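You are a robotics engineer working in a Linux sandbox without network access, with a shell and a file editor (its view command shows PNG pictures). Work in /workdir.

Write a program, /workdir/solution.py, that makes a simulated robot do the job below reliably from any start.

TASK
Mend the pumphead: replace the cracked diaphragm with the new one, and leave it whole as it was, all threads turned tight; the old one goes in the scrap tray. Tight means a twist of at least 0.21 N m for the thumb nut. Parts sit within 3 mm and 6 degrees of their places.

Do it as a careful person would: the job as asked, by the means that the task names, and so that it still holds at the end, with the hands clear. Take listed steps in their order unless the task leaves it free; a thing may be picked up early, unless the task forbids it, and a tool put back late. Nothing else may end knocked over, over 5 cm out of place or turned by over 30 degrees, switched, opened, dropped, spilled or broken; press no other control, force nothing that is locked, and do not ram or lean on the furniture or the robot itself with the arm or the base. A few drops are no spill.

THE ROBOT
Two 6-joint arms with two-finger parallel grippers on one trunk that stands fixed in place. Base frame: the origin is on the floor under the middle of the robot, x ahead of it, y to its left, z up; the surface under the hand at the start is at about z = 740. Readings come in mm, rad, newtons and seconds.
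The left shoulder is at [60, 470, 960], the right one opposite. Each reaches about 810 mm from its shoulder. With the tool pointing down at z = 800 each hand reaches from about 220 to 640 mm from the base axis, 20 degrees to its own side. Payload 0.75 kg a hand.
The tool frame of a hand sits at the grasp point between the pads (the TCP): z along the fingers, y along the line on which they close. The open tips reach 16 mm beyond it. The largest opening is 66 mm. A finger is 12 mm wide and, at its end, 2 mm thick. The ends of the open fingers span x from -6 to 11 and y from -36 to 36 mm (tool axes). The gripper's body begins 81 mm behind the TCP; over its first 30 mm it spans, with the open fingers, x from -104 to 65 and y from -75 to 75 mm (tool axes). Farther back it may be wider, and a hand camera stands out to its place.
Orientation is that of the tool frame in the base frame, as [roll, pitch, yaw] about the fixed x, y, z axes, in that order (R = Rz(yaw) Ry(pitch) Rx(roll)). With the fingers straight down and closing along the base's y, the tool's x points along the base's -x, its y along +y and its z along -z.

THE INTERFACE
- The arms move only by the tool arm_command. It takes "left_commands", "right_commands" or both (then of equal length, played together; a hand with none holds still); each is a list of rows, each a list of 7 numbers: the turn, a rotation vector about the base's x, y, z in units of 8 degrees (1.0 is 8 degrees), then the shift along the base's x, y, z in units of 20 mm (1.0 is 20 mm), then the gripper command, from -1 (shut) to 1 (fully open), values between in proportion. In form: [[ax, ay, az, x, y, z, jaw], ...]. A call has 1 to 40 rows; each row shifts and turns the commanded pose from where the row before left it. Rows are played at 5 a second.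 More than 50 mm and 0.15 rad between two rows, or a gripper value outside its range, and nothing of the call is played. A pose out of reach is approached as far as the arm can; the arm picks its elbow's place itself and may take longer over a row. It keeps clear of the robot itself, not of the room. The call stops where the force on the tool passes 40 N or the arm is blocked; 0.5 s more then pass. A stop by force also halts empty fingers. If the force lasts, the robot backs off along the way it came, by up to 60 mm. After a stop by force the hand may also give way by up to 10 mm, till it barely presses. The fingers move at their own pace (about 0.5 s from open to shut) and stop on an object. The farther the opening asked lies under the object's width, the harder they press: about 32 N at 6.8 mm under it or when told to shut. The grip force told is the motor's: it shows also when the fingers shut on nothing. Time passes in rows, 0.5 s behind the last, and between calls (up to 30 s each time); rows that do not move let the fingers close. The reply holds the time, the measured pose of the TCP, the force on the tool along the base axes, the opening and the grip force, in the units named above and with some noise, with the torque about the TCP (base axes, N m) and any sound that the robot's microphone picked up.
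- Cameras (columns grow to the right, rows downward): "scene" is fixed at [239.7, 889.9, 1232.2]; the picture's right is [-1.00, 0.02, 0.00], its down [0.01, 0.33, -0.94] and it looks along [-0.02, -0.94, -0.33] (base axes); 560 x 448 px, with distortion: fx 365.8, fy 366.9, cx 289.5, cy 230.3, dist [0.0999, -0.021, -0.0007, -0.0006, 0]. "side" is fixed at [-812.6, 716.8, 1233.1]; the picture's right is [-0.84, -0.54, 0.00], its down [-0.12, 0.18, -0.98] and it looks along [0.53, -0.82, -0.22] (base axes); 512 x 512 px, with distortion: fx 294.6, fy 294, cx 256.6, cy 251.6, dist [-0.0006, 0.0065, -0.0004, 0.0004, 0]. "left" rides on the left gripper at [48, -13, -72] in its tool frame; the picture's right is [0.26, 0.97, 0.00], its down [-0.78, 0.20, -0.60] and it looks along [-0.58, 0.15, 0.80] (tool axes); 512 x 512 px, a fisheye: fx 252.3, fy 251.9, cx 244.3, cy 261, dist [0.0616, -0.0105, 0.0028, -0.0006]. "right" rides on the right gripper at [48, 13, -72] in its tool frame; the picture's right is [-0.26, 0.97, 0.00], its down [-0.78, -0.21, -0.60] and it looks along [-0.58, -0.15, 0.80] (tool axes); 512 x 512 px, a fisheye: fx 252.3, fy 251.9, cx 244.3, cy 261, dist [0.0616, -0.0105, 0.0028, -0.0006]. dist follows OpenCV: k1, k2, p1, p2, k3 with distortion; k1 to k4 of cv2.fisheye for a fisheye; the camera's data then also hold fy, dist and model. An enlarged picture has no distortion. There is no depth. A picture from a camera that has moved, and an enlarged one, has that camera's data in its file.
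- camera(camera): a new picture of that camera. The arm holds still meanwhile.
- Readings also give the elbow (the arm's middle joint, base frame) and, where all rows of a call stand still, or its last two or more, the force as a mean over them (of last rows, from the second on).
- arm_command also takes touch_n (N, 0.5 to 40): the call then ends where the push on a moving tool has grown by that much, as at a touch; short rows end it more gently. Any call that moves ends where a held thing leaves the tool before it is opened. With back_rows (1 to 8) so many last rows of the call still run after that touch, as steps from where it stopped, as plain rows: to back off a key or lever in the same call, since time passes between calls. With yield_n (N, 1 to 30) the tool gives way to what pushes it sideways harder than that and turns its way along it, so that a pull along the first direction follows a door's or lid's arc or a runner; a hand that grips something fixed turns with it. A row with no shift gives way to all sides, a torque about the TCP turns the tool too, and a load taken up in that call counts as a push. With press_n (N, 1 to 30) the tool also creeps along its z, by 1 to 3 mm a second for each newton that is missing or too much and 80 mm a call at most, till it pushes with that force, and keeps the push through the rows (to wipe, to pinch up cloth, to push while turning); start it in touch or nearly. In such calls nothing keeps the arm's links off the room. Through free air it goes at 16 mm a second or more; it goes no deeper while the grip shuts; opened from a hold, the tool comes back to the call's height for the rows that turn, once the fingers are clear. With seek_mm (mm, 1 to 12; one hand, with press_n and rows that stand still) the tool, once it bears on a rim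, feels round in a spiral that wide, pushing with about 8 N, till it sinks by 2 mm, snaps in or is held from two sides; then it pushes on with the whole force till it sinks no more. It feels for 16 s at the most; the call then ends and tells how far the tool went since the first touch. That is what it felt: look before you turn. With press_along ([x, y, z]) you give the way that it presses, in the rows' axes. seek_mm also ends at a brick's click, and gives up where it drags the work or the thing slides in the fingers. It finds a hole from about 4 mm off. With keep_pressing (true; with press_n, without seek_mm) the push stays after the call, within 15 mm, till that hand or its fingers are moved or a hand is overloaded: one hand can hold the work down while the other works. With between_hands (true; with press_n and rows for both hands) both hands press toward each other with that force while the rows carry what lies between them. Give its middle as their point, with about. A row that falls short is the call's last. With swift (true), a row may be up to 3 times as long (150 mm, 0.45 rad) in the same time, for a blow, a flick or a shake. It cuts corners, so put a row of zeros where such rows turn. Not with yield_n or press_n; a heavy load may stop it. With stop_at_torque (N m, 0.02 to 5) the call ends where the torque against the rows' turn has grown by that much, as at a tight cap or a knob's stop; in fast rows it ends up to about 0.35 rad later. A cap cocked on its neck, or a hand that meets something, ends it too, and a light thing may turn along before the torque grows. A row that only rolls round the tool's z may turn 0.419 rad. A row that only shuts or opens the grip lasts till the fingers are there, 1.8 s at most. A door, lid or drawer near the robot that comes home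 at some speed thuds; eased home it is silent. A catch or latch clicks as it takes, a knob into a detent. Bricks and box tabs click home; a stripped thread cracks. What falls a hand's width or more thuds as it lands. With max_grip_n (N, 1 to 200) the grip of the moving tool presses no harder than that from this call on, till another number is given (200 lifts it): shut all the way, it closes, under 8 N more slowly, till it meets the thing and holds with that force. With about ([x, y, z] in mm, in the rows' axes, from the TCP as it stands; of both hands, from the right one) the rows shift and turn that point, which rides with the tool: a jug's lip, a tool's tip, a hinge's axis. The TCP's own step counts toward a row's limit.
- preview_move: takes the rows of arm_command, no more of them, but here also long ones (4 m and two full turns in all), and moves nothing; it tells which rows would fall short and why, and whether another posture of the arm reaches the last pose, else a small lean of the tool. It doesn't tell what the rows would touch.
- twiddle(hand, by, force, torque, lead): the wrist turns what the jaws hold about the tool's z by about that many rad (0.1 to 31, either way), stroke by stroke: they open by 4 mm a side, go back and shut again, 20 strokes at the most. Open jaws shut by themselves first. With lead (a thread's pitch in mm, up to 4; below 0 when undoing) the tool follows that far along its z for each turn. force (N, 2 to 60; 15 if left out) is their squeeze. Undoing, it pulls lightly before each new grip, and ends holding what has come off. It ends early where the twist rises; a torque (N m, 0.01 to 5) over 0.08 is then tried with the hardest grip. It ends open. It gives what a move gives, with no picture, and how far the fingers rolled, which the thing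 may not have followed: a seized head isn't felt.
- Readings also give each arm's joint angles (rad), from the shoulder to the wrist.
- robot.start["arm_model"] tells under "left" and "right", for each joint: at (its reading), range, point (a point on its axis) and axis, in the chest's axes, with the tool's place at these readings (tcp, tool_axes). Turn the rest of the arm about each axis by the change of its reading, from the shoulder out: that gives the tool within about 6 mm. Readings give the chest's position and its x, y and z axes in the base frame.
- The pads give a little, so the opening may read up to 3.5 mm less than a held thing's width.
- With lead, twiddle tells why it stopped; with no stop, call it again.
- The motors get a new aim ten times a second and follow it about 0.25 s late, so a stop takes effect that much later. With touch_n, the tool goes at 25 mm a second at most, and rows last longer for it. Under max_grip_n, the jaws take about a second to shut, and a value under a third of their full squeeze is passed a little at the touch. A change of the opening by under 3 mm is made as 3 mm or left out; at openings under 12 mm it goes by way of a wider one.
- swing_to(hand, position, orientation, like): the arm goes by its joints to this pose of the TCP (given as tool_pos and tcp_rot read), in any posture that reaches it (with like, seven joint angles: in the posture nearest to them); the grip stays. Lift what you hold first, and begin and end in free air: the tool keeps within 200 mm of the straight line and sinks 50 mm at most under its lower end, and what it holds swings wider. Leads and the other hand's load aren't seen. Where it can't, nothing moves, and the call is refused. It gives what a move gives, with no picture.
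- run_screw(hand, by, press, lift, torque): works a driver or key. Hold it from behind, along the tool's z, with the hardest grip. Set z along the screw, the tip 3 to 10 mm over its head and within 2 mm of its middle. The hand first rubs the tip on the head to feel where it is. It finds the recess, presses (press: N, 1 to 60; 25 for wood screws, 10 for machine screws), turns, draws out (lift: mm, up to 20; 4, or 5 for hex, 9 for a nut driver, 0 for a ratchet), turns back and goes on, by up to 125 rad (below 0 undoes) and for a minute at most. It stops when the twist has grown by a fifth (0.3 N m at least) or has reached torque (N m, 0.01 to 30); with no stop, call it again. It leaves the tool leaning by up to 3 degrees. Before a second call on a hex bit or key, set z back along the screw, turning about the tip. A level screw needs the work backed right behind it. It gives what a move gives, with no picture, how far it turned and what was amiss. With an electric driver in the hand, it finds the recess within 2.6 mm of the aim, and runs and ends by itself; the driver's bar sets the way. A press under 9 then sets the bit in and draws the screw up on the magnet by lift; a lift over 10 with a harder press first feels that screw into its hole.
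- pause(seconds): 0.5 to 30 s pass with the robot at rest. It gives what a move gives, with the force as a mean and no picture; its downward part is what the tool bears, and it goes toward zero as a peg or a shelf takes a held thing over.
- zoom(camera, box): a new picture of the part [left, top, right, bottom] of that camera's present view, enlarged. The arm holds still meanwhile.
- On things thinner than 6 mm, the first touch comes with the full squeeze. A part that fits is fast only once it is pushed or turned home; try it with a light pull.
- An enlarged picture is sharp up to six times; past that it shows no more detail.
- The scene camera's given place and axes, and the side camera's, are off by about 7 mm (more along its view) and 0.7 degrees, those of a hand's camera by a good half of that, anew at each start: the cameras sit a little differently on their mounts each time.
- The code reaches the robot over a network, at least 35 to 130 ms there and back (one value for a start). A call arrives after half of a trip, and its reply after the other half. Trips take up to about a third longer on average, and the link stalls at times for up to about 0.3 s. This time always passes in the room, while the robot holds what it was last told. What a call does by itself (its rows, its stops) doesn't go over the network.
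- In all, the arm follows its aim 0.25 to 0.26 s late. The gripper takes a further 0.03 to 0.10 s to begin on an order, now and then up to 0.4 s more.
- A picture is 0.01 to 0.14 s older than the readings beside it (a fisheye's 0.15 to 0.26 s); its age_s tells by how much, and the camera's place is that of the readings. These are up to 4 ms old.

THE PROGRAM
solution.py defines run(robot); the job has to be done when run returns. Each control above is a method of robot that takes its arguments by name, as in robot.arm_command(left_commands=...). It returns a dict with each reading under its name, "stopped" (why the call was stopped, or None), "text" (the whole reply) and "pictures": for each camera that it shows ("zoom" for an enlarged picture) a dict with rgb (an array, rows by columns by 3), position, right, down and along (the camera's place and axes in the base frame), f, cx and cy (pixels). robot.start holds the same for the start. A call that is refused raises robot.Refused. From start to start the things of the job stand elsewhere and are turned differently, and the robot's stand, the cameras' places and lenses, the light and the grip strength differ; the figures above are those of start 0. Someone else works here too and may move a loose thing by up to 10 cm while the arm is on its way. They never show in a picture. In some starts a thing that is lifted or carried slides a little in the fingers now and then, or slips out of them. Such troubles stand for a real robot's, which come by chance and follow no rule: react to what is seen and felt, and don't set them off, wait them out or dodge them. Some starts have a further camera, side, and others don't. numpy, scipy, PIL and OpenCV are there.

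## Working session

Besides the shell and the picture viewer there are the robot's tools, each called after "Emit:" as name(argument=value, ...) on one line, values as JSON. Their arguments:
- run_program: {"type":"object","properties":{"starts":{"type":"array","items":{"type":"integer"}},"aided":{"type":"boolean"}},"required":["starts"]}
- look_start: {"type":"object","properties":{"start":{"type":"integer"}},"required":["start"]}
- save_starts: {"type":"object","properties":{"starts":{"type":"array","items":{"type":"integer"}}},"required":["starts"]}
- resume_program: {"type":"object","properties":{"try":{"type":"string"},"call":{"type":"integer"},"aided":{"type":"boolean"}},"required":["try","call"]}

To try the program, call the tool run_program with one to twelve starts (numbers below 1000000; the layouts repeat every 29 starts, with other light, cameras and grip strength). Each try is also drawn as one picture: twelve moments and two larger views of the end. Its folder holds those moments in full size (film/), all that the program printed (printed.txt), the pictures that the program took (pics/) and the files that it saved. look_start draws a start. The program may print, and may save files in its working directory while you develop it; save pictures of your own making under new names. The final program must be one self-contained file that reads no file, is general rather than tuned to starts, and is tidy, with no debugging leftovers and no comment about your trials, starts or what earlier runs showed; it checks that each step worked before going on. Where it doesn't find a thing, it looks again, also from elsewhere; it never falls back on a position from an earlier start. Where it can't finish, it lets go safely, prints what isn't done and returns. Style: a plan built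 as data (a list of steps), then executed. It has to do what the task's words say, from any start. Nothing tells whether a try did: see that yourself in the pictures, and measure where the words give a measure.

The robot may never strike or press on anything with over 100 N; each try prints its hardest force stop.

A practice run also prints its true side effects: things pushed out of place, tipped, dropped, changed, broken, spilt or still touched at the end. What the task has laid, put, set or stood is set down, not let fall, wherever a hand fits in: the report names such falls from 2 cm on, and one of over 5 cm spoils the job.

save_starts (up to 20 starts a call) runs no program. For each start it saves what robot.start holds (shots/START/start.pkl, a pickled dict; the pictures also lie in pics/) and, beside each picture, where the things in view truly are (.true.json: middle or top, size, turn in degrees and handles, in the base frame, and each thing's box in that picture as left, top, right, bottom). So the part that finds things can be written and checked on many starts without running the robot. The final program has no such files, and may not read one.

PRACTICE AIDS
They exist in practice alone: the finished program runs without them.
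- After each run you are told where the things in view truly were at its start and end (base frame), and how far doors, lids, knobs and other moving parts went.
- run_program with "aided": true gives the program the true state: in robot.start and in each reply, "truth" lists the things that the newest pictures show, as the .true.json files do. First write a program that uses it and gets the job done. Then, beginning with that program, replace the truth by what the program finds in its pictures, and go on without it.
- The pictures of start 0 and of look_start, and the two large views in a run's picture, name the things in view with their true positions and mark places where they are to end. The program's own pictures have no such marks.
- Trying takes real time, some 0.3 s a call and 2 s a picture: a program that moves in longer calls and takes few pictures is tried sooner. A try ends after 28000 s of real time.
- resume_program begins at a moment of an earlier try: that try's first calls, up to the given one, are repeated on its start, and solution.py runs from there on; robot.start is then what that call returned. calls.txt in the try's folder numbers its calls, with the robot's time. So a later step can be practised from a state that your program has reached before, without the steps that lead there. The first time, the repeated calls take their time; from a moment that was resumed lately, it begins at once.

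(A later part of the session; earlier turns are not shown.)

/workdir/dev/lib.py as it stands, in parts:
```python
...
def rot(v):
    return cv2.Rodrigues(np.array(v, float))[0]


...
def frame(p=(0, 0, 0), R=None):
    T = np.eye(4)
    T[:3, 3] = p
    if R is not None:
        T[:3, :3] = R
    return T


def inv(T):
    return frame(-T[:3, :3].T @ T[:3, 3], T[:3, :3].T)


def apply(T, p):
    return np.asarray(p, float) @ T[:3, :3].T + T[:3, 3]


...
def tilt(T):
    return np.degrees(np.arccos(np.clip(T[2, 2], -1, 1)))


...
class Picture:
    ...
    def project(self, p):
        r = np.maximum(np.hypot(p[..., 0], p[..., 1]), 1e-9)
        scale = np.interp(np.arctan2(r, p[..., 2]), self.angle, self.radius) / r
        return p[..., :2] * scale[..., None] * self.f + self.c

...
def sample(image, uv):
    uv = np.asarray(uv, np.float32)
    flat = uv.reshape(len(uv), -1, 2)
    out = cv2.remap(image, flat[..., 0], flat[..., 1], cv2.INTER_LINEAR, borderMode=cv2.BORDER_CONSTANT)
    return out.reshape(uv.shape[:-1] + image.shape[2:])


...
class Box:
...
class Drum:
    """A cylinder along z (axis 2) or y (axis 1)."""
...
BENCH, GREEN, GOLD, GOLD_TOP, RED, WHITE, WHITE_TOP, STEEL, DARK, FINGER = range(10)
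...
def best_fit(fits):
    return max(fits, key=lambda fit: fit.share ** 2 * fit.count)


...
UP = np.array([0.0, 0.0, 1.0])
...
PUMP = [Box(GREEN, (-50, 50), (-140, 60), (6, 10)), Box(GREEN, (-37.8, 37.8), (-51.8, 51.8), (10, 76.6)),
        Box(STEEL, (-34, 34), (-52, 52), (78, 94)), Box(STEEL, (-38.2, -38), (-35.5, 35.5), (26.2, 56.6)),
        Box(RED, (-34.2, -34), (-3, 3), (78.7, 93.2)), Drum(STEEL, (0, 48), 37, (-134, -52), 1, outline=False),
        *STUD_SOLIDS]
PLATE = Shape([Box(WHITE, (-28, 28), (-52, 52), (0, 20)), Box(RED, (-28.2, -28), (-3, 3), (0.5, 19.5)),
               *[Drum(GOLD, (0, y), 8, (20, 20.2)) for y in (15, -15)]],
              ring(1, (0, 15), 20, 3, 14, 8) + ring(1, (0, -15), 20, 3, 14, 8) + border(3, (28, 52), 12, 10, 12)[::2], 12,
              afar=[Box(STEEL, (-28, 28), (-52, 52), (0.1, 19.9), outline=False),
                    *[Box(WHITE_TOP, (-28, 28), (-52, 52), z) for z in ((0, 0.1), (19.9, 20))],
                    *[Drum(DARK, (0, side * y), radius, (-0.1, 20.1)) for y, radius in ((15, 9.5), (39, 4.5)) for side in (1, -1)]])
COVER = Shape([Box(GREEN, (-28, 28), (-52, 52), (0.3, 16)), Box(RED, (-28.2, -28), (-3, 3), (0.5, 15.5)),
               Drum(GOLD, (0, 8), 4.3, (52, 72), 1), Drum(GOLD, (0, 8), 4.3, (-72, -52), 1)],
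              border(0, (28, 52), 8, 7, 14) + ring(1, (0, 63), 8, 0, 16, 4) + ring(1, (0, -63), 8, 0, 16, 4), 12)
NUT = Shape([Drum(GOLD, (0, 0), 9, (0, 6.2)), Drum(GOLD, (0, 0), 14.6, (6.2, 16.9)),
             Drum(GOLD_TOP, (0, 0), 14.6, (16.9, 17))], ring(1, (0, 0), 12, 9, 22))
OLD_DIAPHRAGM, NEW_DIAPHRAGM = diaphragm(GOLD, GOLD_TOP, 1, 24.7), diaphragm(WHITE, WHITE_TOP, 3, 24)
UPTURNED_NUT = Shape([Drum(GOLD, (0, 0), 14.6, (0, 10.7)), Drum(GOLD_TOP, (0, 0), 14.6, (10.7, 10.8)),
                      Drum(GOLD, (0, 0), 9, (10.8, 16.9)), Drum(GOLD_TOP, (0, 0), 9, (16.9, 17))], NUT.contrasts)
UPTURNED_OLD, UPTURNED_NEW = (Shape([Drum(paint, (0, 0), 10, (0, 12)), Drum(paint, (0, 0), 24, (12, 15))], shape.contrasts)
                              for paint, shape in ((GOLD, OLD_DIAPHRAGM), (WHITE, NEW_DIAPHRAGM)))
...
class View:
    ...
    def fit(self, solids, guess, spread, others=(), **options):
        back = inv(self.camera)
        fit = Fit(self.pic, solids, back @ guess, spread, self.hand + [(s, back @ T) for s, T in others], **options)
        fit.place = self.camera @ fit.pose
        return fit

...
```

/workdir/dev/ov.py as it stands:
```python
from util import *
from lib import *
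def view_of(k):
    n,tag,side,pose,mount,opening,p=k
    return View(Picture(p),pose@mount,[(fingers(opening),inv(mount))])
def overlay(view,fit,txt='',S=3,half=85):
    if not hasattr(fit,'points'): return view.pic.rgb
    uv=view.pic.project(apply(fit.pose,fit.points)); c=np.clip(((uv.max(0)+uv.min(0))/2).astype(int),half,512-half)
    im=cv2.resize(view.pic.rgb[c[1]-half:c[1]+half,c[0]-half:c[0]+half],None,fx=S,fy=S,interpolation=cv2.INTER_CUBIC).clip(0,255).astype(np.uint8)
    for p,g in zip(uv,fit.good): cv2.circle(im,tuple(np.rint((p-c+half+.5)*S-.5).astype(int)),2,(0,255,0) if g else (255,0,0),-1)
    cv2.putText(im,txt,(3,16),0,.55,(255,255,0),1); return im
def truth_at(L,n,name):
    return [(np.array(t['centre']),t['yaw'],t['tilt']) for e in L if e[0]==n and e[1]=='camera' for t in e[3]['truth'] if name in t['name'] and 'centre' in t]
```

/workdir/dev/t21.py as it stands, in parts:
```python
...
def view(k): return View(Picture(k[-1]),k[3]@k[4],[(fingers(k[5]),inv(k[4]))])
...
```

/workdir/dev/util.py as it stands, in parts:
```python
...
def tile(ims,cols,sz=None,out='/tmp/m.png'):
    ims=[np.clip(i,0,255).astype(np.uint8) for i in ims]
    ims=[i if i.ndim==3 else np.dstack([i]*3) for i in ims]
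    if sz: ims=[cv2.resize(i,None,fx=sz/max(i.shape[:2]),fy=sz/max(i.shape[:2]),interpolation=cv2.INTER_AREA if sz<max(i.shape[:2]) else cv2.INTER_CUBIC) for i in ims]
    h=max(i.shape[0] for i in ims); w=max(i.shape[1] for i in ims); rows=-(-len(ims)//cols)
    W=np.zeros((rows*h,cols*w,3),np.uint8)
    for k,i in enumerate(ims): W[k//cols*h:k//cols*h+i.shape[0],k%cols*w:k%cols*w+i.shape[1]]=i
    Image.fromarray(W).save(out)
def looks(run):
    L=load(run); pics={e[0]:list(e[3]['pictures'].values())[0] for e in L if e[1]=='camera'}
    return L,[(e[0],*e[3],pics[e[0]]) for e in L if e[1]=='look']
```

Emit:
run_program(starts=[20,13], aided=true)

```text
start 20: the program crashed; ended at 1125 s after 655 calls; force stops 0; side effects: dp cover is still touched; picture: runs/026_start20/film.png
truly, at the start (base frame, mm): new diaphragm middle [352.0, 269.0, 752.0], turned 29.0 degrees; valve plate middle [332.0, 20.0, 844.0], turned -90.0 degrees; head cover middle [332.0, 20.0, 862.0], turned -90.0 degrees; thumb nut middle [332.0, 59.0, 878.0], turned -90.0 degrees; thumb nut middle [332.0, -19.0, 878.0], turned -90.0 degrees; scrap tray top [342.0, -215.0, 744.0], turned 90.0 degrees; spare pump middle [332.0, -20.0, 810.0], turned -90.0 degrees; spares block middle [332.0, 190.0, 748.0], turned -90.0 degrees; scrap tray middle [342.0, -215.0, 752.0], turned -90.0 degrees; leaflet middle [591.0, 119.0, 873.0], turned -72.0 degrees; blue plug middle [353.0, 349.0, 746.0], turned 90.0 degrees; blue lead middle [259.0, 373.0, 743.0]; blue plug middle [353.0, 396.0, 746.0], turned 90.0 degrees; cold pack middle [302.0, -390.0, 748.0], turned -95.0 degrees; sample case middle [412.0, -390.0, 749.0], turned -86.0 degrees; blue plug middle [353.0, 444.0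, 746.0], turned 90.0 degrees
truly, at the end (base frame, mm): new diaphragm middle [243.0, 108.0, 752.0], turned -1.0 degrees; valve plate middle [332.0, 20.0, 844.0], turned -90.0 degrees; head cover middle [301.0, 406.0, 1016.0], turned 163.0 degrees; thumb nut middle [434.0, 108.0, 748.0], turned -13.0 degrees; thumb nut middle [474.0, -219.0, 748.0], turned 156.0 degrees; scrap tray top [342.0, -215.0, 744.0], turned 90.0 degrees; cold pack middle [302.0, -390.0, 748.0], turned -95.0 degrees; blue plug middle [353.0, 396.0, 746.0], turned 90.0 degrees; blue plug middle [353.0, 349.0, 746.0], turned 90.0 degrees; sample case middle [412.0, -390.0, 749.0], turned -86.0 degrees; brown mailer left inner wall middle [319.0, -506.0, 741.0], turned to 0.0 degrees (shut 90.0, open 0.0); blue plug middle [353.0, 538.0, 746.0], turned 90.0 degrees; brown mailer left wall top middle [319.0, -540.0, 741.0], turned to 0.0 degrees (shut 90.0, open 0.0); brown mailer left outer wall middle [319.0, -575.0, 741.0], turned to -0.0 degrees (shut 90.0, open 0.0); scrap tray middle [342.0, -215.0, 752.0], turned -90.0 degrees; spares block middle [332.0, 190.0, 748.0], turned -90.0 degrees
truly, parts that move: brown mailer left inner wall turns from 90 (shut) to 0 (open) degrees: 0 at the start, 0 to 0 on the way, 0 at the end; brown mailer left wall top turns from 90 (shut) to 0 (open) degrees: 0 at the start, 0 to 0 on the way, 0 at the end; brown mailer left outer wall turns from 90 (shut) to 0 (open) degrees: -0 at the start, -0 to -0 on the way, -0 at the end; brown mailer left back ear turns from 90 (shut) to 0 (open) degrees: 0 at the start, 0 to 0 on the way, 0 at the end; brown mailer left front ear turns from 90 (shut) to 0 (open) degrees: -0 at the start, -0 to -0 on the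 way, -0 at the end; brown mailer left lid wing turns from 90 (shut) to 0 (open) degrees: 0 at the start, 0 to 0 on the way, 0 at the end
head cover 0 there is no room for the head cover
Traceback (most recent call last):
  File "solution.py", line 1681, in twice
    job.turn_over(part); photo(part)
    ~~~~~~~~~~~~~^^^^^^
  File "solution.py", line 1401, in turn_over
    self.put_aside(taker, [taker])
    ~~~~~~~~~~~~~~^^^^^^^^^^^^^^^^
  File "solution.py", line 1354, in put_aside
    raise Trouble(f"there is no room for the {arm.part.name}")
<run_path>.Trouble: there is no room for the head cover

During handling of the above exception, another exception occurred:

Traceback (most recent call last):
  File "solution.py", line 1688, in run
    if k>2: twice(P[k-2])
            ~~~~~^^^^^^^^
  File "solution.py", line 1683, in twice
    note(traceback.format_exc(-4)); print(part.name,k,t); job.free_hands()
                                                          ~~~~~~~~~~~~~~^^
  File "solution.py", line 1628, in free_hands
    self.put_aside(arm, [arm])
    ~~~~~~~~~~~~~~^^^^^^^^^^^^
  File "solution.py", line 1354, in put_aside
    raise Trouble(f"there is no room for the {arm.part.name}")
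<run_path>.Trouble: there is no room for the head cover

start 13: the program crashed; ended at 1130 s after 650 calls; force stops 0; side effects: dp cover is still touched; picture: runs/026_start13/film.png
truly, at the start (base frame, mm): new diaphragm middle [277.0, 58.0, 752.0], turned -46.0 degrees; valve plate middle [382.0, -30.0, 844.0], turned -90.0 degrees; head cover middle [382.0, -30.0, 862.0], turned -90.0 degrees; thumb nut middle [382.0, 9.0, 878.0], turned -90.0 degrees; thumb nut middle [382.0, -69.0, 878.0], turned -90.0 degrees; scrap tray top [392.0, -265.0, 744.0], turned 90.0 degrees; scrap tray middle [392.0, -265.0, 752.0], turned -90.0 degrees; spare pump middle [382.0, -70.0, 810.0], turned -90.0 degrees; spares block middle [382.0, 140.0, 748.0], turned -90.0 degrees; cold pack middle [352.0, -440.0, 748.0], turned -95.0 degrees; sample case middle [462.0, -440.0, 749.0], turned -86.0 degrees; blue lead middle [309.0, 323.0, 743.0]; blue plug middle [403.0, 299.0, 746.0], turned 90.0 degrees; brown mailer left inner wall middle [369.0, -556.0, 741.0], turned to 0.0 degrees (shut 90.0, open 0.0); blue plug middle [403.0, 346.0, 746.0], turned 90.0 degrees; leaflet middle [635.0, 22.0, 873.0], turned -97.0 degrees
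truly, at the end (base frame, mm): new diaphragm middle [262.0, 188.0, 752.0], turned -41.0 degrees; valve plate middle [382.0, -30.0, 844.0], turned -90.0 degrees; head cover middle [302.0, 407.0, 1016.0], turned 165.0 degrees; thumb nut middle [383.0, 219.0, 748.0], turned -27.0 degrees; thumb nut middle [524.0, -238.0, 748.0], turned 166.0 degrees; scrap tray top [392.0, -265.0, 744.0], turned 90.0 degrees; cold pack middle [352.0, -440.0, 748.0], turned -95.0 degrees; blue lead middle [309.0, 418.0, 743.0]; blue plug middle [403.0, 394.0, 746.0], turned 90.0 degrees; blue plug middle [403.0, 441.0, 746.0], turned 90.0 degrees; blue plug middle [403.0, 346.0, 746.0], turned 90.0 degrees; blue lead middle [309.0, 323.0, 743.0]; blue plug middle [403.0, 488.0, 746.0], turned 90.0 degrees; blue plug middle [403.0, 299.0, 746.0], turned 90.0 degrees; sample case middle [462.0, -440.0, 749.0], turned -86.0 degrees; scrap tray middle [392.0, -265.0, 752.0], turned -90.0 degrees
truly, parts that move: brown mailer left inner wall turns from 90 (shut) to 0 (open) degrees: 0 at the start, 0 to 0 on the way, 0 at the end; brown mailer left wall top turns from 90 (shut) to 0 (open) degrees: 0 at the start, 0 to 0 on the way, 0 at the end; brown mailer left outer wall turns from 90 (shut) to 0 (open) degrees: -0 at the start, -0 to -0 on the way, -0 at the end; brown mailer left front ear turns from 90 (shut) to 0 (open) degrees: -0 at the start, -0 to -0 on the way, -0 at the end; brown mailer left back ear turns from 90 (shut) to 0 (open) degrees: 0 at the start, 0 to 0 on the way, 0 at the end
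head cover 0 there is no room for the head cover
Traceback (most recent call last):
  File "solution.py", line 1681, in twice
    job.turn_over(part); photo(part)
    ~~~~~~~~~~~~~^^^^^^
  File "solution.py", line 1401, in turn_over
    self.put_aside(taker, [taker])
    ~~~~~~~~~~~~~~^^^^^^^^^^^^^^^^
  File "solution.py", line 1354, in put_aside
    raise Trouble(f"there is no room for the {arm.part.name}")
<run_path>.Trouble: there is no room for the head cover

During handling of the above exception, another exception occurred:

Traceback (most recent call last):
  File "solution.py", line 1688, in run
    if k>2: twice(P[k-2])
            ~~~~~^^^^^^^^
  File "solution.py", line 1683, in twice
    note(traceback.format_exc(-4)); print(part.name,k,t); job.free_hands()
                                                          ~~~~~~~~~~~~~~^^
  File "solution.py", line 1628, in free_hands
    self.put_aside(arm, [arm])
    ~~~~~~~~~~~~~~^^^^^^^^^^^^
  File "solution.py", line 1354, in put_aside
    raise Trouble(f"there is no room for the {arm.part.name}")
<run_path>.Trouble: there is no room for the head cover
```

```bash
cd /workdir/dev; cat > t47.py <<'E'
from ov import *
for run in ('026_start20','026_start13'):
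    L,K=looks(run); notes={int(l.split()[0]):l for l in open(f'/workdir/runs/{run}/notes.txt') if l[0].isdigit() and l.split()[1] in('sight','held','PHOTO')}
    for k in K:
        if 'turn_over' in k[1] or 'photo' in k[1]:
            if run.endswith('20') or 'sight' in k[1]: print(' '.join(notes[k[0]].split())[:130 if run.endswith('20') else 40])
E
python3 t47.py; grep -h pull ../runs/026*/notes.txt
```

```text
90 sight new diaphragm 0.84 48 [ 10.08 -18.59 311.39] 89.84 true [ 10 -30 311] y180 t90
93 sight new diaphragm 0.84 49 [ 10.07 -17.3 310.92] 87.99 true [ 10 -30 311] y180 t90
96 sight new diaphragm 0.88 51 [ 10.43 -17.89 311.66] 89.28 true [ 10 -30 311] y180 t90
108 held new diaphragm 0.8 0.98 49 [-0.01 0.2 -0.13 1.11 0.12 0. ] at [ 10.54 -17.56 313.06] 90.36 true [ 10 -29 312] y-180 t90
130 PHOTO new diaphragm True true [ 183 -389 12] y31 t180
133 PHOTO new diaphragm True true [ 183 -389 12] y31 t180
136 PHOTO new diaphragm True true [ 183 -389 12] y31 t180
166 sight new diaphragm 0.79 77 [ -1.93 -10.2 311.48] 91.88 true [ -2 0 310] y177 t90
169 sight new diaphragm 0.85 87 [ -1.86 -10.57 311.31] 91.11 true [ -2 0 310] y177 t90
172 sight new diaphragm 0.89 86 [ -1.8 -10.84 311.46] 91.16 true [ -1 0 310] y177 t90
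187 held new diaphragm 0.85 0.88 76 [-0.17 -0.14 -0.04 0.2 -0.03 -0. ] at [ -2.08 -10.82 310.87] 91.35 true [ -2 0 309] y176 t91
209 PHOTO new diaphragm False true [-89 88 12] y-1 t0
212 PHOTO new diaphragm False true [-89 88 12] y-1 t0
215 PHOTO new diaphragm False true [-89 88 12] y-1 t0
451 sight outer nut 0.83 49 [ 9.79 -16.11 308.85] 89.93 true [ 9 -24 310] y-178 t90 [ 142 -239 8] y156 t0
454 sight outer nut 0.74 35 [ 9.23 -8.82 307.43] 90.57 true [ 9 -24 310] y-178 t90 [ 142 -239 8] y156 t0
457 sight outer nut 0.67 61 [ 8.89 -16.13 310.42] 92.32 true [ 9 -24 310] y-178 t90 [ 142 -239 8] y156 t0
468 held outer nut 0.74 0.82 75 [-0.1 -0.16 -0.66 -0.49 0.04 0. ] at [ 8.74 -15.58 310.45] 91.64 true [ 9 -24 311] y-179 t90 [ 142
491 PHOTO outer nut True true [ 142 -319 8] y-138 t180 [ 142 -239 8] y156 t0
494 PHOTO outer nut True true [ 142 -319 8] y-138 t180 [ 142 -239 8] y156 t0
497 PHOTO outer nut True true [ 142 -319 8] y-138 t180 [ 142 -239 8] y156 t0
522 sight outer nut 0.86 24 [ -2.89 -14.46 310.75] 92.15 true [ -3 -6 310] y180 t91 [ 142 -239 8] y156 t0
525 sight outer nut 0.89 54 [ -3.06 -13.81 311.36] 93.79 true [ -3 -6 310] y180 t91 [ 142 -239 8] y156 t0
528 sight outer nut 0.87 52 [ -2.88 -13.01 312.14] 94.79 true [ -3 -6 310] y180 t91 [ 142 -239 8] y156 t0
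541 held outer nut 0.72 0.8 53 [-0.01 -0.01 -0.54 -0.28 -0.02 0. ] at [ -3.21 -13.57 312.42] 94.52 true [ -3 -6 310] y-180 t91 [ 1
563 PHOTO outer nut False true [102 88 8] y-13 t0 [ 142 -239 8] y156 t0
566 PHOTO outer nut False true [102 88 8] y-13 t0 [ 142 -239 8] y156 t0
569 PHOTO outer nut False true [102 88 8] y-13 t0 [ 142 -239 8] y156 t0
634 sight head cover 0.91 121 [ -4.82 -15.01 307.02] 90.55 true [ -5 -7 306] y112 t89
637 sight head cover 0.91 112 [ -5. -14.75 306.97] 90.67 true [ -5 -7 306] y112 t89
640 sight head cover 0.92 108 [ -5.02 -14.69 307.14] 90.6 true [ -5 -7 306] y113 t89
650 held head cover 0.92 0.93 105 [ 0.13 0.16 -0.1 -0.04 0.19 -0.12] at [ -5.27 -14.33 305.92] 90.31 true [ -5 -7 305] y131 t90
84 sight new diaphragm 0.86 43 [-35.96 2
87 sight new diaphragm 0.77 37 [-35.78 2
90 sight new diaphragm 0.87 46 [-35.83 2
101 held new diaphragm 0.35 0.9 45 [ 0.0
152 sight new diaphragm 0.9 86 [-51.72 3
155 sight new diaphragm 0.82 81 [-52.04 
158 sight new diaphragm 0.84 82 [-51.85 
167 held new diaphragm 0.53 0.91 77 [-0.
443 sight outer nut 0.67 38 [-32.64 37.6
446 sight outer nut 0.79 69 [-32.63 33.3
449 sight outer nut 0.81 58 [-32.42 31.9
461 held outer nut 0.62 0.73 70 [-0.1 0.
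518 sight outer nut 0.9 26 [-53.34 32.47
521 sight outer nut 0.83 43 [-53.69 33.9
524 sight outer nut 0.71 34 [-53.11 32.9
535 held outer nut 0.17 0.81 51 [ 0.06 0
623 sight head cover 0.92 119 [-53.88 32
626 sight head cover 0.91 107 [-53.82 32
629 sight head cover 0.9 110 [-54.04 32.
645 held head cover 0.85 0.89 100 [0.03 
272 pull 4.36 [0.69 0.33 7.3 ] [3.3, 3.4, -3.6]
283 pull 4.34 [ 1.15  0.72 11.86] [2.8, 4.3, 0.0]
386 pull 7.25 [ 0.15 -0.55  7.1 ] [5.8, -7.5, 3.2]
397 pull 6.26 [ 0.8  -1.84 13.22] [3.0, -6.0, 0.3]
282 pull 4.76 [0.66 0.57 7.25] [0.6, 0.2, -2.2]
299 pull 5.62 [ 0.64  0.91 13.02] [0.3, 1.7, -0.5]
398 pull 1.88 [-0.24 -0.16  6.61] [2.0, -3.8, -9.2]
409 pull 4.62 [ 0.18 -1.35 11.57] [1.6, -2.5, -1.1]
```

```bash
cd /workdir/dev; cat > t48.py <<'E'
from ov import *
ims=[]
for run in ('026_start20','026_start13'):
    L,K=looks(run); o=np.r_[[t for t in L[0][3]['truth'] if t['name']=='head cover'][0]['centre'][:2],740]; K={k[0]:k for k in K}
    ph=[l.split() for l in open(f'/workdir/runs/{run}/notes.txt') if ' PHOTO ' in l]
    for l in ph[::3]:
        for n in (int(l[0]),int(l[0])+3,max(m for m in K if m<int(l[0]))):
            v=view_of(K[n]); t=min(truth_at(L,n,'nut' if 'nut' in l else 'new'),key=lambda t:np.linalg.norm((t[0]-o-K[n][3][:3,3])[:2]))
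            c=v.pic.project(apply(inv(v.camera),t[0]-o)).astype(int); h=36 if n>=int(l[0]) else 70
            ims.append(v.pic.rgb[c[1]-h:c[1]+h,c[0]-h:c[0]+h])
tile(ims,6,200)
E
python3 t48.py
```

```text
(no output)
```

View /tmp/m.png

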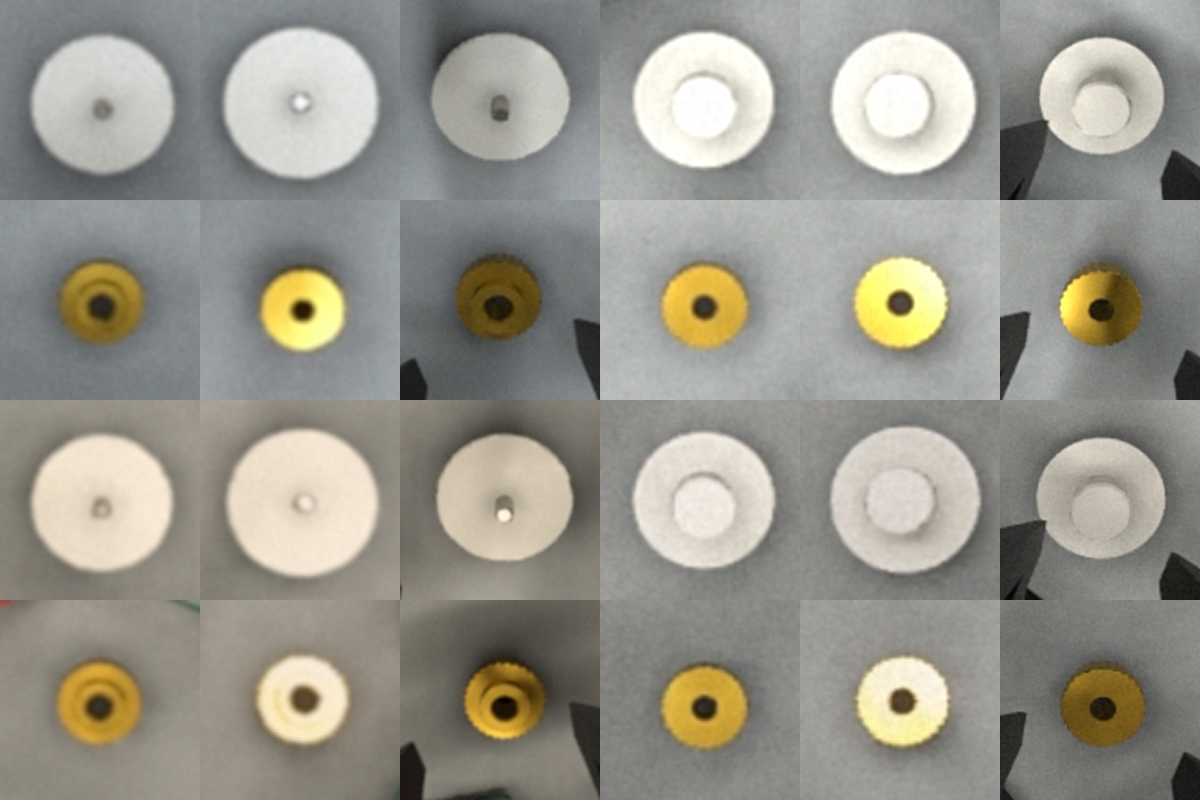

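```bash
cd /workdir/dev; cat > t49.py <<'E'
from ov import *
from multiprocessing import Pool
def detail(view,T,h,radii):
    a=np.linspace(0,2*np.pi,48,endpoint=False)[:,None]; r=np.arange(radii[0],radii[1]+.1,.5)
    pts=np.stack([r*np.cos(a),r*np.sin(a),h+0*r*a],-1)
    light=ndimage.uniform_filter1d(sample(view.pic.light,view.pic.project(apply(inv(view.camera)@T,pts))),3,0,mode='wrap')
    return np.percentile(np.ptp(light-np.linspace(light[:,0],light[:,-1],len(r),axis=1),axis=1),85),np.percentile(np.ptp(light,axis=1),85)
S={'thumb nut':(NUT,17,(6,12.5)),'new diaphragm':(NEW_DIAPHRAGM,25,(0,7)),'cracked diaphragm':(OLD_DIAPHRAGM,25,(0,7)),'head cover':(COVER,16,(0,24))}
def work(run):
    L,K=looks(run); o=np.r_[[t for t in L[0][3]['truth'] if t['name']=='head cover'][0]['centre'][:2],740]; res=[]
    for k in K:
        if k[3][2,3]<180 or k[4] is None or k[0]<50: continue
        v=None
        for name,(sh,h,radii) in S.items():
            for c,y,t in truth_at(L,k[0],name):
                c=c-o
                if c[2]<20 and np.linalg.norm((c-k[3][:3,3])[:2])<130:
                    v=v or view_of(k); f=best_fit(v.fit(sh.solids,frame(c-UP*h/2,rot(UP*np.radians(y+90)))@r,(8,8,3,1.5,1.5,6)) for r in sh.rests)
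                    f=v.fit(sh.solids,f.place,(4,4,2,6,6,3))
                    if f.share>.55 and f.count>45: res.append((name,t>90,*detail(v,f.place,h,radii),f.share,tilt(f.place)))
    return res
if __name__=='__main__':
    R=sum(Pool(2).map(work,[r.split('/')[-1] for r in glob.glob('/workdir/runs/02[2346]*')]),[])
    for key in sorted({r[:2] for r in R}):
        a=np.array([r[2:] for r in R if r[:2]==key]); print(key,len(a)); print(np.percentile(a*[100,100,1,1],[0,10,25,50,75,90,100],axis=0).T)
E
OMP_NUM_THREADS=1 python3 t49.py
```

```text
('cracked diaphragm', False) 6
[[1.44 1.47 1.53 1.74 1.86 2.04 2.21]
 [2.08 2.2  2.38 2.64 2.83 3.79 4.71]
 [0.68 0.7  0.75 0.91 0.99 0.99 1.  ]
 [0.54 0.71 1.09 2.07 2.55 2.84 3.09]]
('head cover', False) 5
[[24.19 24.72 25.53 26.59 28.03 48.83 62.7 ]
 [27.53 27.8  28.21 28.25 31.33 68.04 92.51]
 [ 0.8   0.85  0.91  0.93  0.94  0.95  0.95]
 [ 0.8   0.84  0.91  1.74  1.79  2.    2.14]]
('new diaphragm', False) 65
[[  0.17   0.37   0.45   0.64   1.08   2.23  38.71]
 [  0.18   0.49   0.65   0.88   1.34   3.99 155.4 ]
 [  0.56   0.68   0.76   0.86   1.     1.     1.  ]
 [  0.26   1.4    1.91   2.77   4.01  24.69  29.16]]
('new diaphragm', True) 2
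[[18.29 18.63 19.14 19.99 20.84 21.35 21.7 ]
 [20.22 21.15 22.55 24.88 27.21 28.61 29.54]
 [ 0.58  0.58  0.59  0.59  0.59  0.59  0.59]
 [23.38 23.41 23.46 23.54 23.62 23.67 23.7 ]]
('thumb nut', False) 73
[[  1.54   3.41   4.03   4.86   6.56   8.38  32.33]
 [  2.18   4.96   6.11   7.55  10.2   21.35 110.21]
 [  0.63   0.8    0.83   0.91   0.97   1.     1.  ]
 [  0.1    0.45   0.59   0.99   1.41   2.1    3.94]]
('thumb nut', True) 5
[[ 8.37 10.49 13.67 16.75 20.66 21.39 21.88]
 [ 9.91 12.22 15.68 21.45 32.51 40.12 45.2 ]
 [ 0.56  0.62  0.69  0.69  0.81  0.82  0.82]
 [ 0.21  0.25  0.3   0.39  1.28  1.55  1.73]]
```

```bash
cd /workdir/dev; cat > t50.py <<'E'
from ov import *
from multiprocessing import Pool
hole=Drum(DARK,(0,0),4,(17,17.1))
stem=[Drum(STEEL,(0,0),2.8,(15,25))]
text=[Box(WHITE,(-3,3),(-18,18),(16,16.1))]
PL=PLATE.afar+PLATE.solids[1:2]
S={'thumb nut':(17,[(NUT.solids+[hole],0),(UPTURNED_NUT.solids+[hole],0)]),
 'new diaphragm':(25,[(NEW_DIAPHRAGM.solids,0),(UPTURNED_NEW.solids+stem,0)]),'cracked diaphragm':(25,[(OLD_DIAPHRAGM.solids,0),(UPTURNED_OLD.solids+stem,0)]),
 'head cover':(16,[(COVER.solids+text,0),(COVER.solids,0),(COVER.solids+text,np.pi)]),'valve plate':(20,[(PL,0),(PL,np.pi)])}
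def work(run):
    L,K=looks(run); o=np.r_[[t for t in L[0][3]['truth'] if t['name']=='head cover'][0]['centre'][:2],740]; res=[]
    for k in K:
        if k[3][2,3]<180 or k[4] is None or k[0]<50: continue
        v=None
        for name,(h,H) in S.items():
            tr=truth_at(L,k[0],name)
            if run=='024_start15' and 283<k[0]<500 and 'cover' in name: tr=[(np.array([320,-104,748]),-115,180)]
            for c,y,t in tr:
                c=c-o
                if c[2]<20 and np.linalg.norm((c-k[3][:3,3])[:2])<160:
                    v=v or view_of(k); sc=[]; sh=[]
                    for s,a in H:
                        f=best_fit(v.fit(s,frame(c-UP*h/2,rot(UP*(a+np.radians(y+90))))@r,(8,8,3,1.5,1.5,6),[(PUMP,np.eye(4))]) for r in (NEW_DIAPHRAGM.rests if 'dia' in name else [np.eye(4)]))
                        f=v.fit(s,f.place,(4,4,2,6,6,3),[(PUMP,np.eye(4))]); sc.append(f.count-0.4*len(getattr(f,'good',[]))); sh.append(f.share)
                    if max(sc)>20: res.append((name,t>90,*(sc[0]-np.array(sc[1:])),sh[int(t>90)],sh[0]))
    return res
if __name__=='__main__':
    R=sum(Pool(2).map(work,[r.split('/')[-1] for r in glob.glob('/workdir/runs/02[2346]*')]),[])
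    for key in sorted({r[:2] for r in R}):
        a=np.array([r[2:] for r in R if r[:2]==key]); print(key,len(a)); print(np.percentile(a,[0,10,25,50,75,90,100],axis=0).T)
E
OMP_NUM_THREADS=1 python3 t50.py
```

```text
('cracked diaphragm', False) 6
[[ 3.    5.8  11.85 32.8  44.45 45.5  46.4 ]
 [ 0.68  0.7   0.75  0.91  0.99  0.99  1.  ]
 [ 0.68  0.7   0.75  0.91  0.99  0.99  1.  ]]
('head cover', False) 19
[[-28.   -25.84 -25.6  -25.6  -24.6  -21.08   0.  ]
 [-12.   -11.08  -0.7    2.8    5.5    7.24  21.  ]
 [  0.4    0.43   0.48   0.57   0.64   0.67   0.74]
 [  0.4    0.43   0.48   0.57   0.64   0.67   0.74]]
('head cover', True) 4
[[-25.6  -25.6  -25.6  -25.6  -25.6  -25.6  -25.6 ]
 [-10.2   -8.28  -5.4   -0.5    3.45   4.62   5.4 ]
 [  0.65   0.73   0.86   0.93   0.95   0.96   0.97]
 [  0.48   0.54   0.63   0.69   0.72   0.73   0.73]]
('new diaphragm', False) 99
[[-9.2  -1.4   7.8  19.   38.2  43.6  44.8 ]
 [ 0.54  0.65  0.72  0.83  1.    1.    1.  ]
 [ 0.54  0.65  0.72  0.83  1.    1.    1.  ]]
('new diaphragm', True) 6
[[-36.2  -35.8  -32.3  -17.7  -11.2  -10.6  -10.4 ]
 [  0.71   0.72   0.73   0.78   0.95   1.     1.  ]
 [  0.49   0.52   0.55   0.55   0.57   0.59   0.59]]
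('thumb nut', False) 116
[[-12.     3.6    8.25  10.4   12.    13.6   20.6 ]
 [  0.64   0.73   0.77   0.82   0.87   0.88   1.  ]
 [  0.64   0.73   0.77   0.82   0.87   0.88   1.  ]]
('thumb nut', True) 4
[[-16.8  -16.68 -16.5  -12.4   -5.3    0.28   4.  ]
 [  0.63   0.66   0.69   0.79   0.89   0.91   0.92]
 [  0.67   0.67   0.67   0.73   0.8    0.82   0.83]]
('valve plate', False) 43
[[-1.4   0.    4.3   8.8  11.2  13.6  23.6 ]
 [ 0.62  0.96  0.99  0.99  1.    1.    1.  ]
 [ 0.62  0.96  0.99  0.99  1.    1.    1.  ]]
```

```bash
cd /workdir/dev; cat > t51.py <<'E'
from ov import *
ims=[]
g=np.dstack(np.meshgrid(np.arange(-34,34,.4),np.arange(-60,60,.4),indexing='ij'))
for run in ('024_start20','024_start11','024_start12','023_start4','024_start7'):
    L,K=looks(run); o=np.r_[[t for t in L[0][3]['truth'] if t['name']=='head cover'][0]['centre'][:2],740]; got=[0,0]
    for k in K:
        for c,y,t in truth_at(L,k[0],'head cover'):
            c=c-o; far=int(k[3][2,3]>180)
            if c[2]<10 and np.linalg.norm((c-k[3][:3,3])[:2])<(200 if far else 20) and got[far]<1+far:
                v=view_of(k); f=v.fit(COVER.solids,frame(c-UP*8,rot(UP*np.radians(y+90))),(8,8,3,1.5,1.5,6))
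                if f.count>110: got[far]+=1; ims.append(sample(v.pic.rgb,v.pic.project(apply(f.pose,np.insert(g,2,16,axis=2))))[::-1,::-1])
tile(ims,4)
E
python3 t51.py
```

```text
(no output)
```

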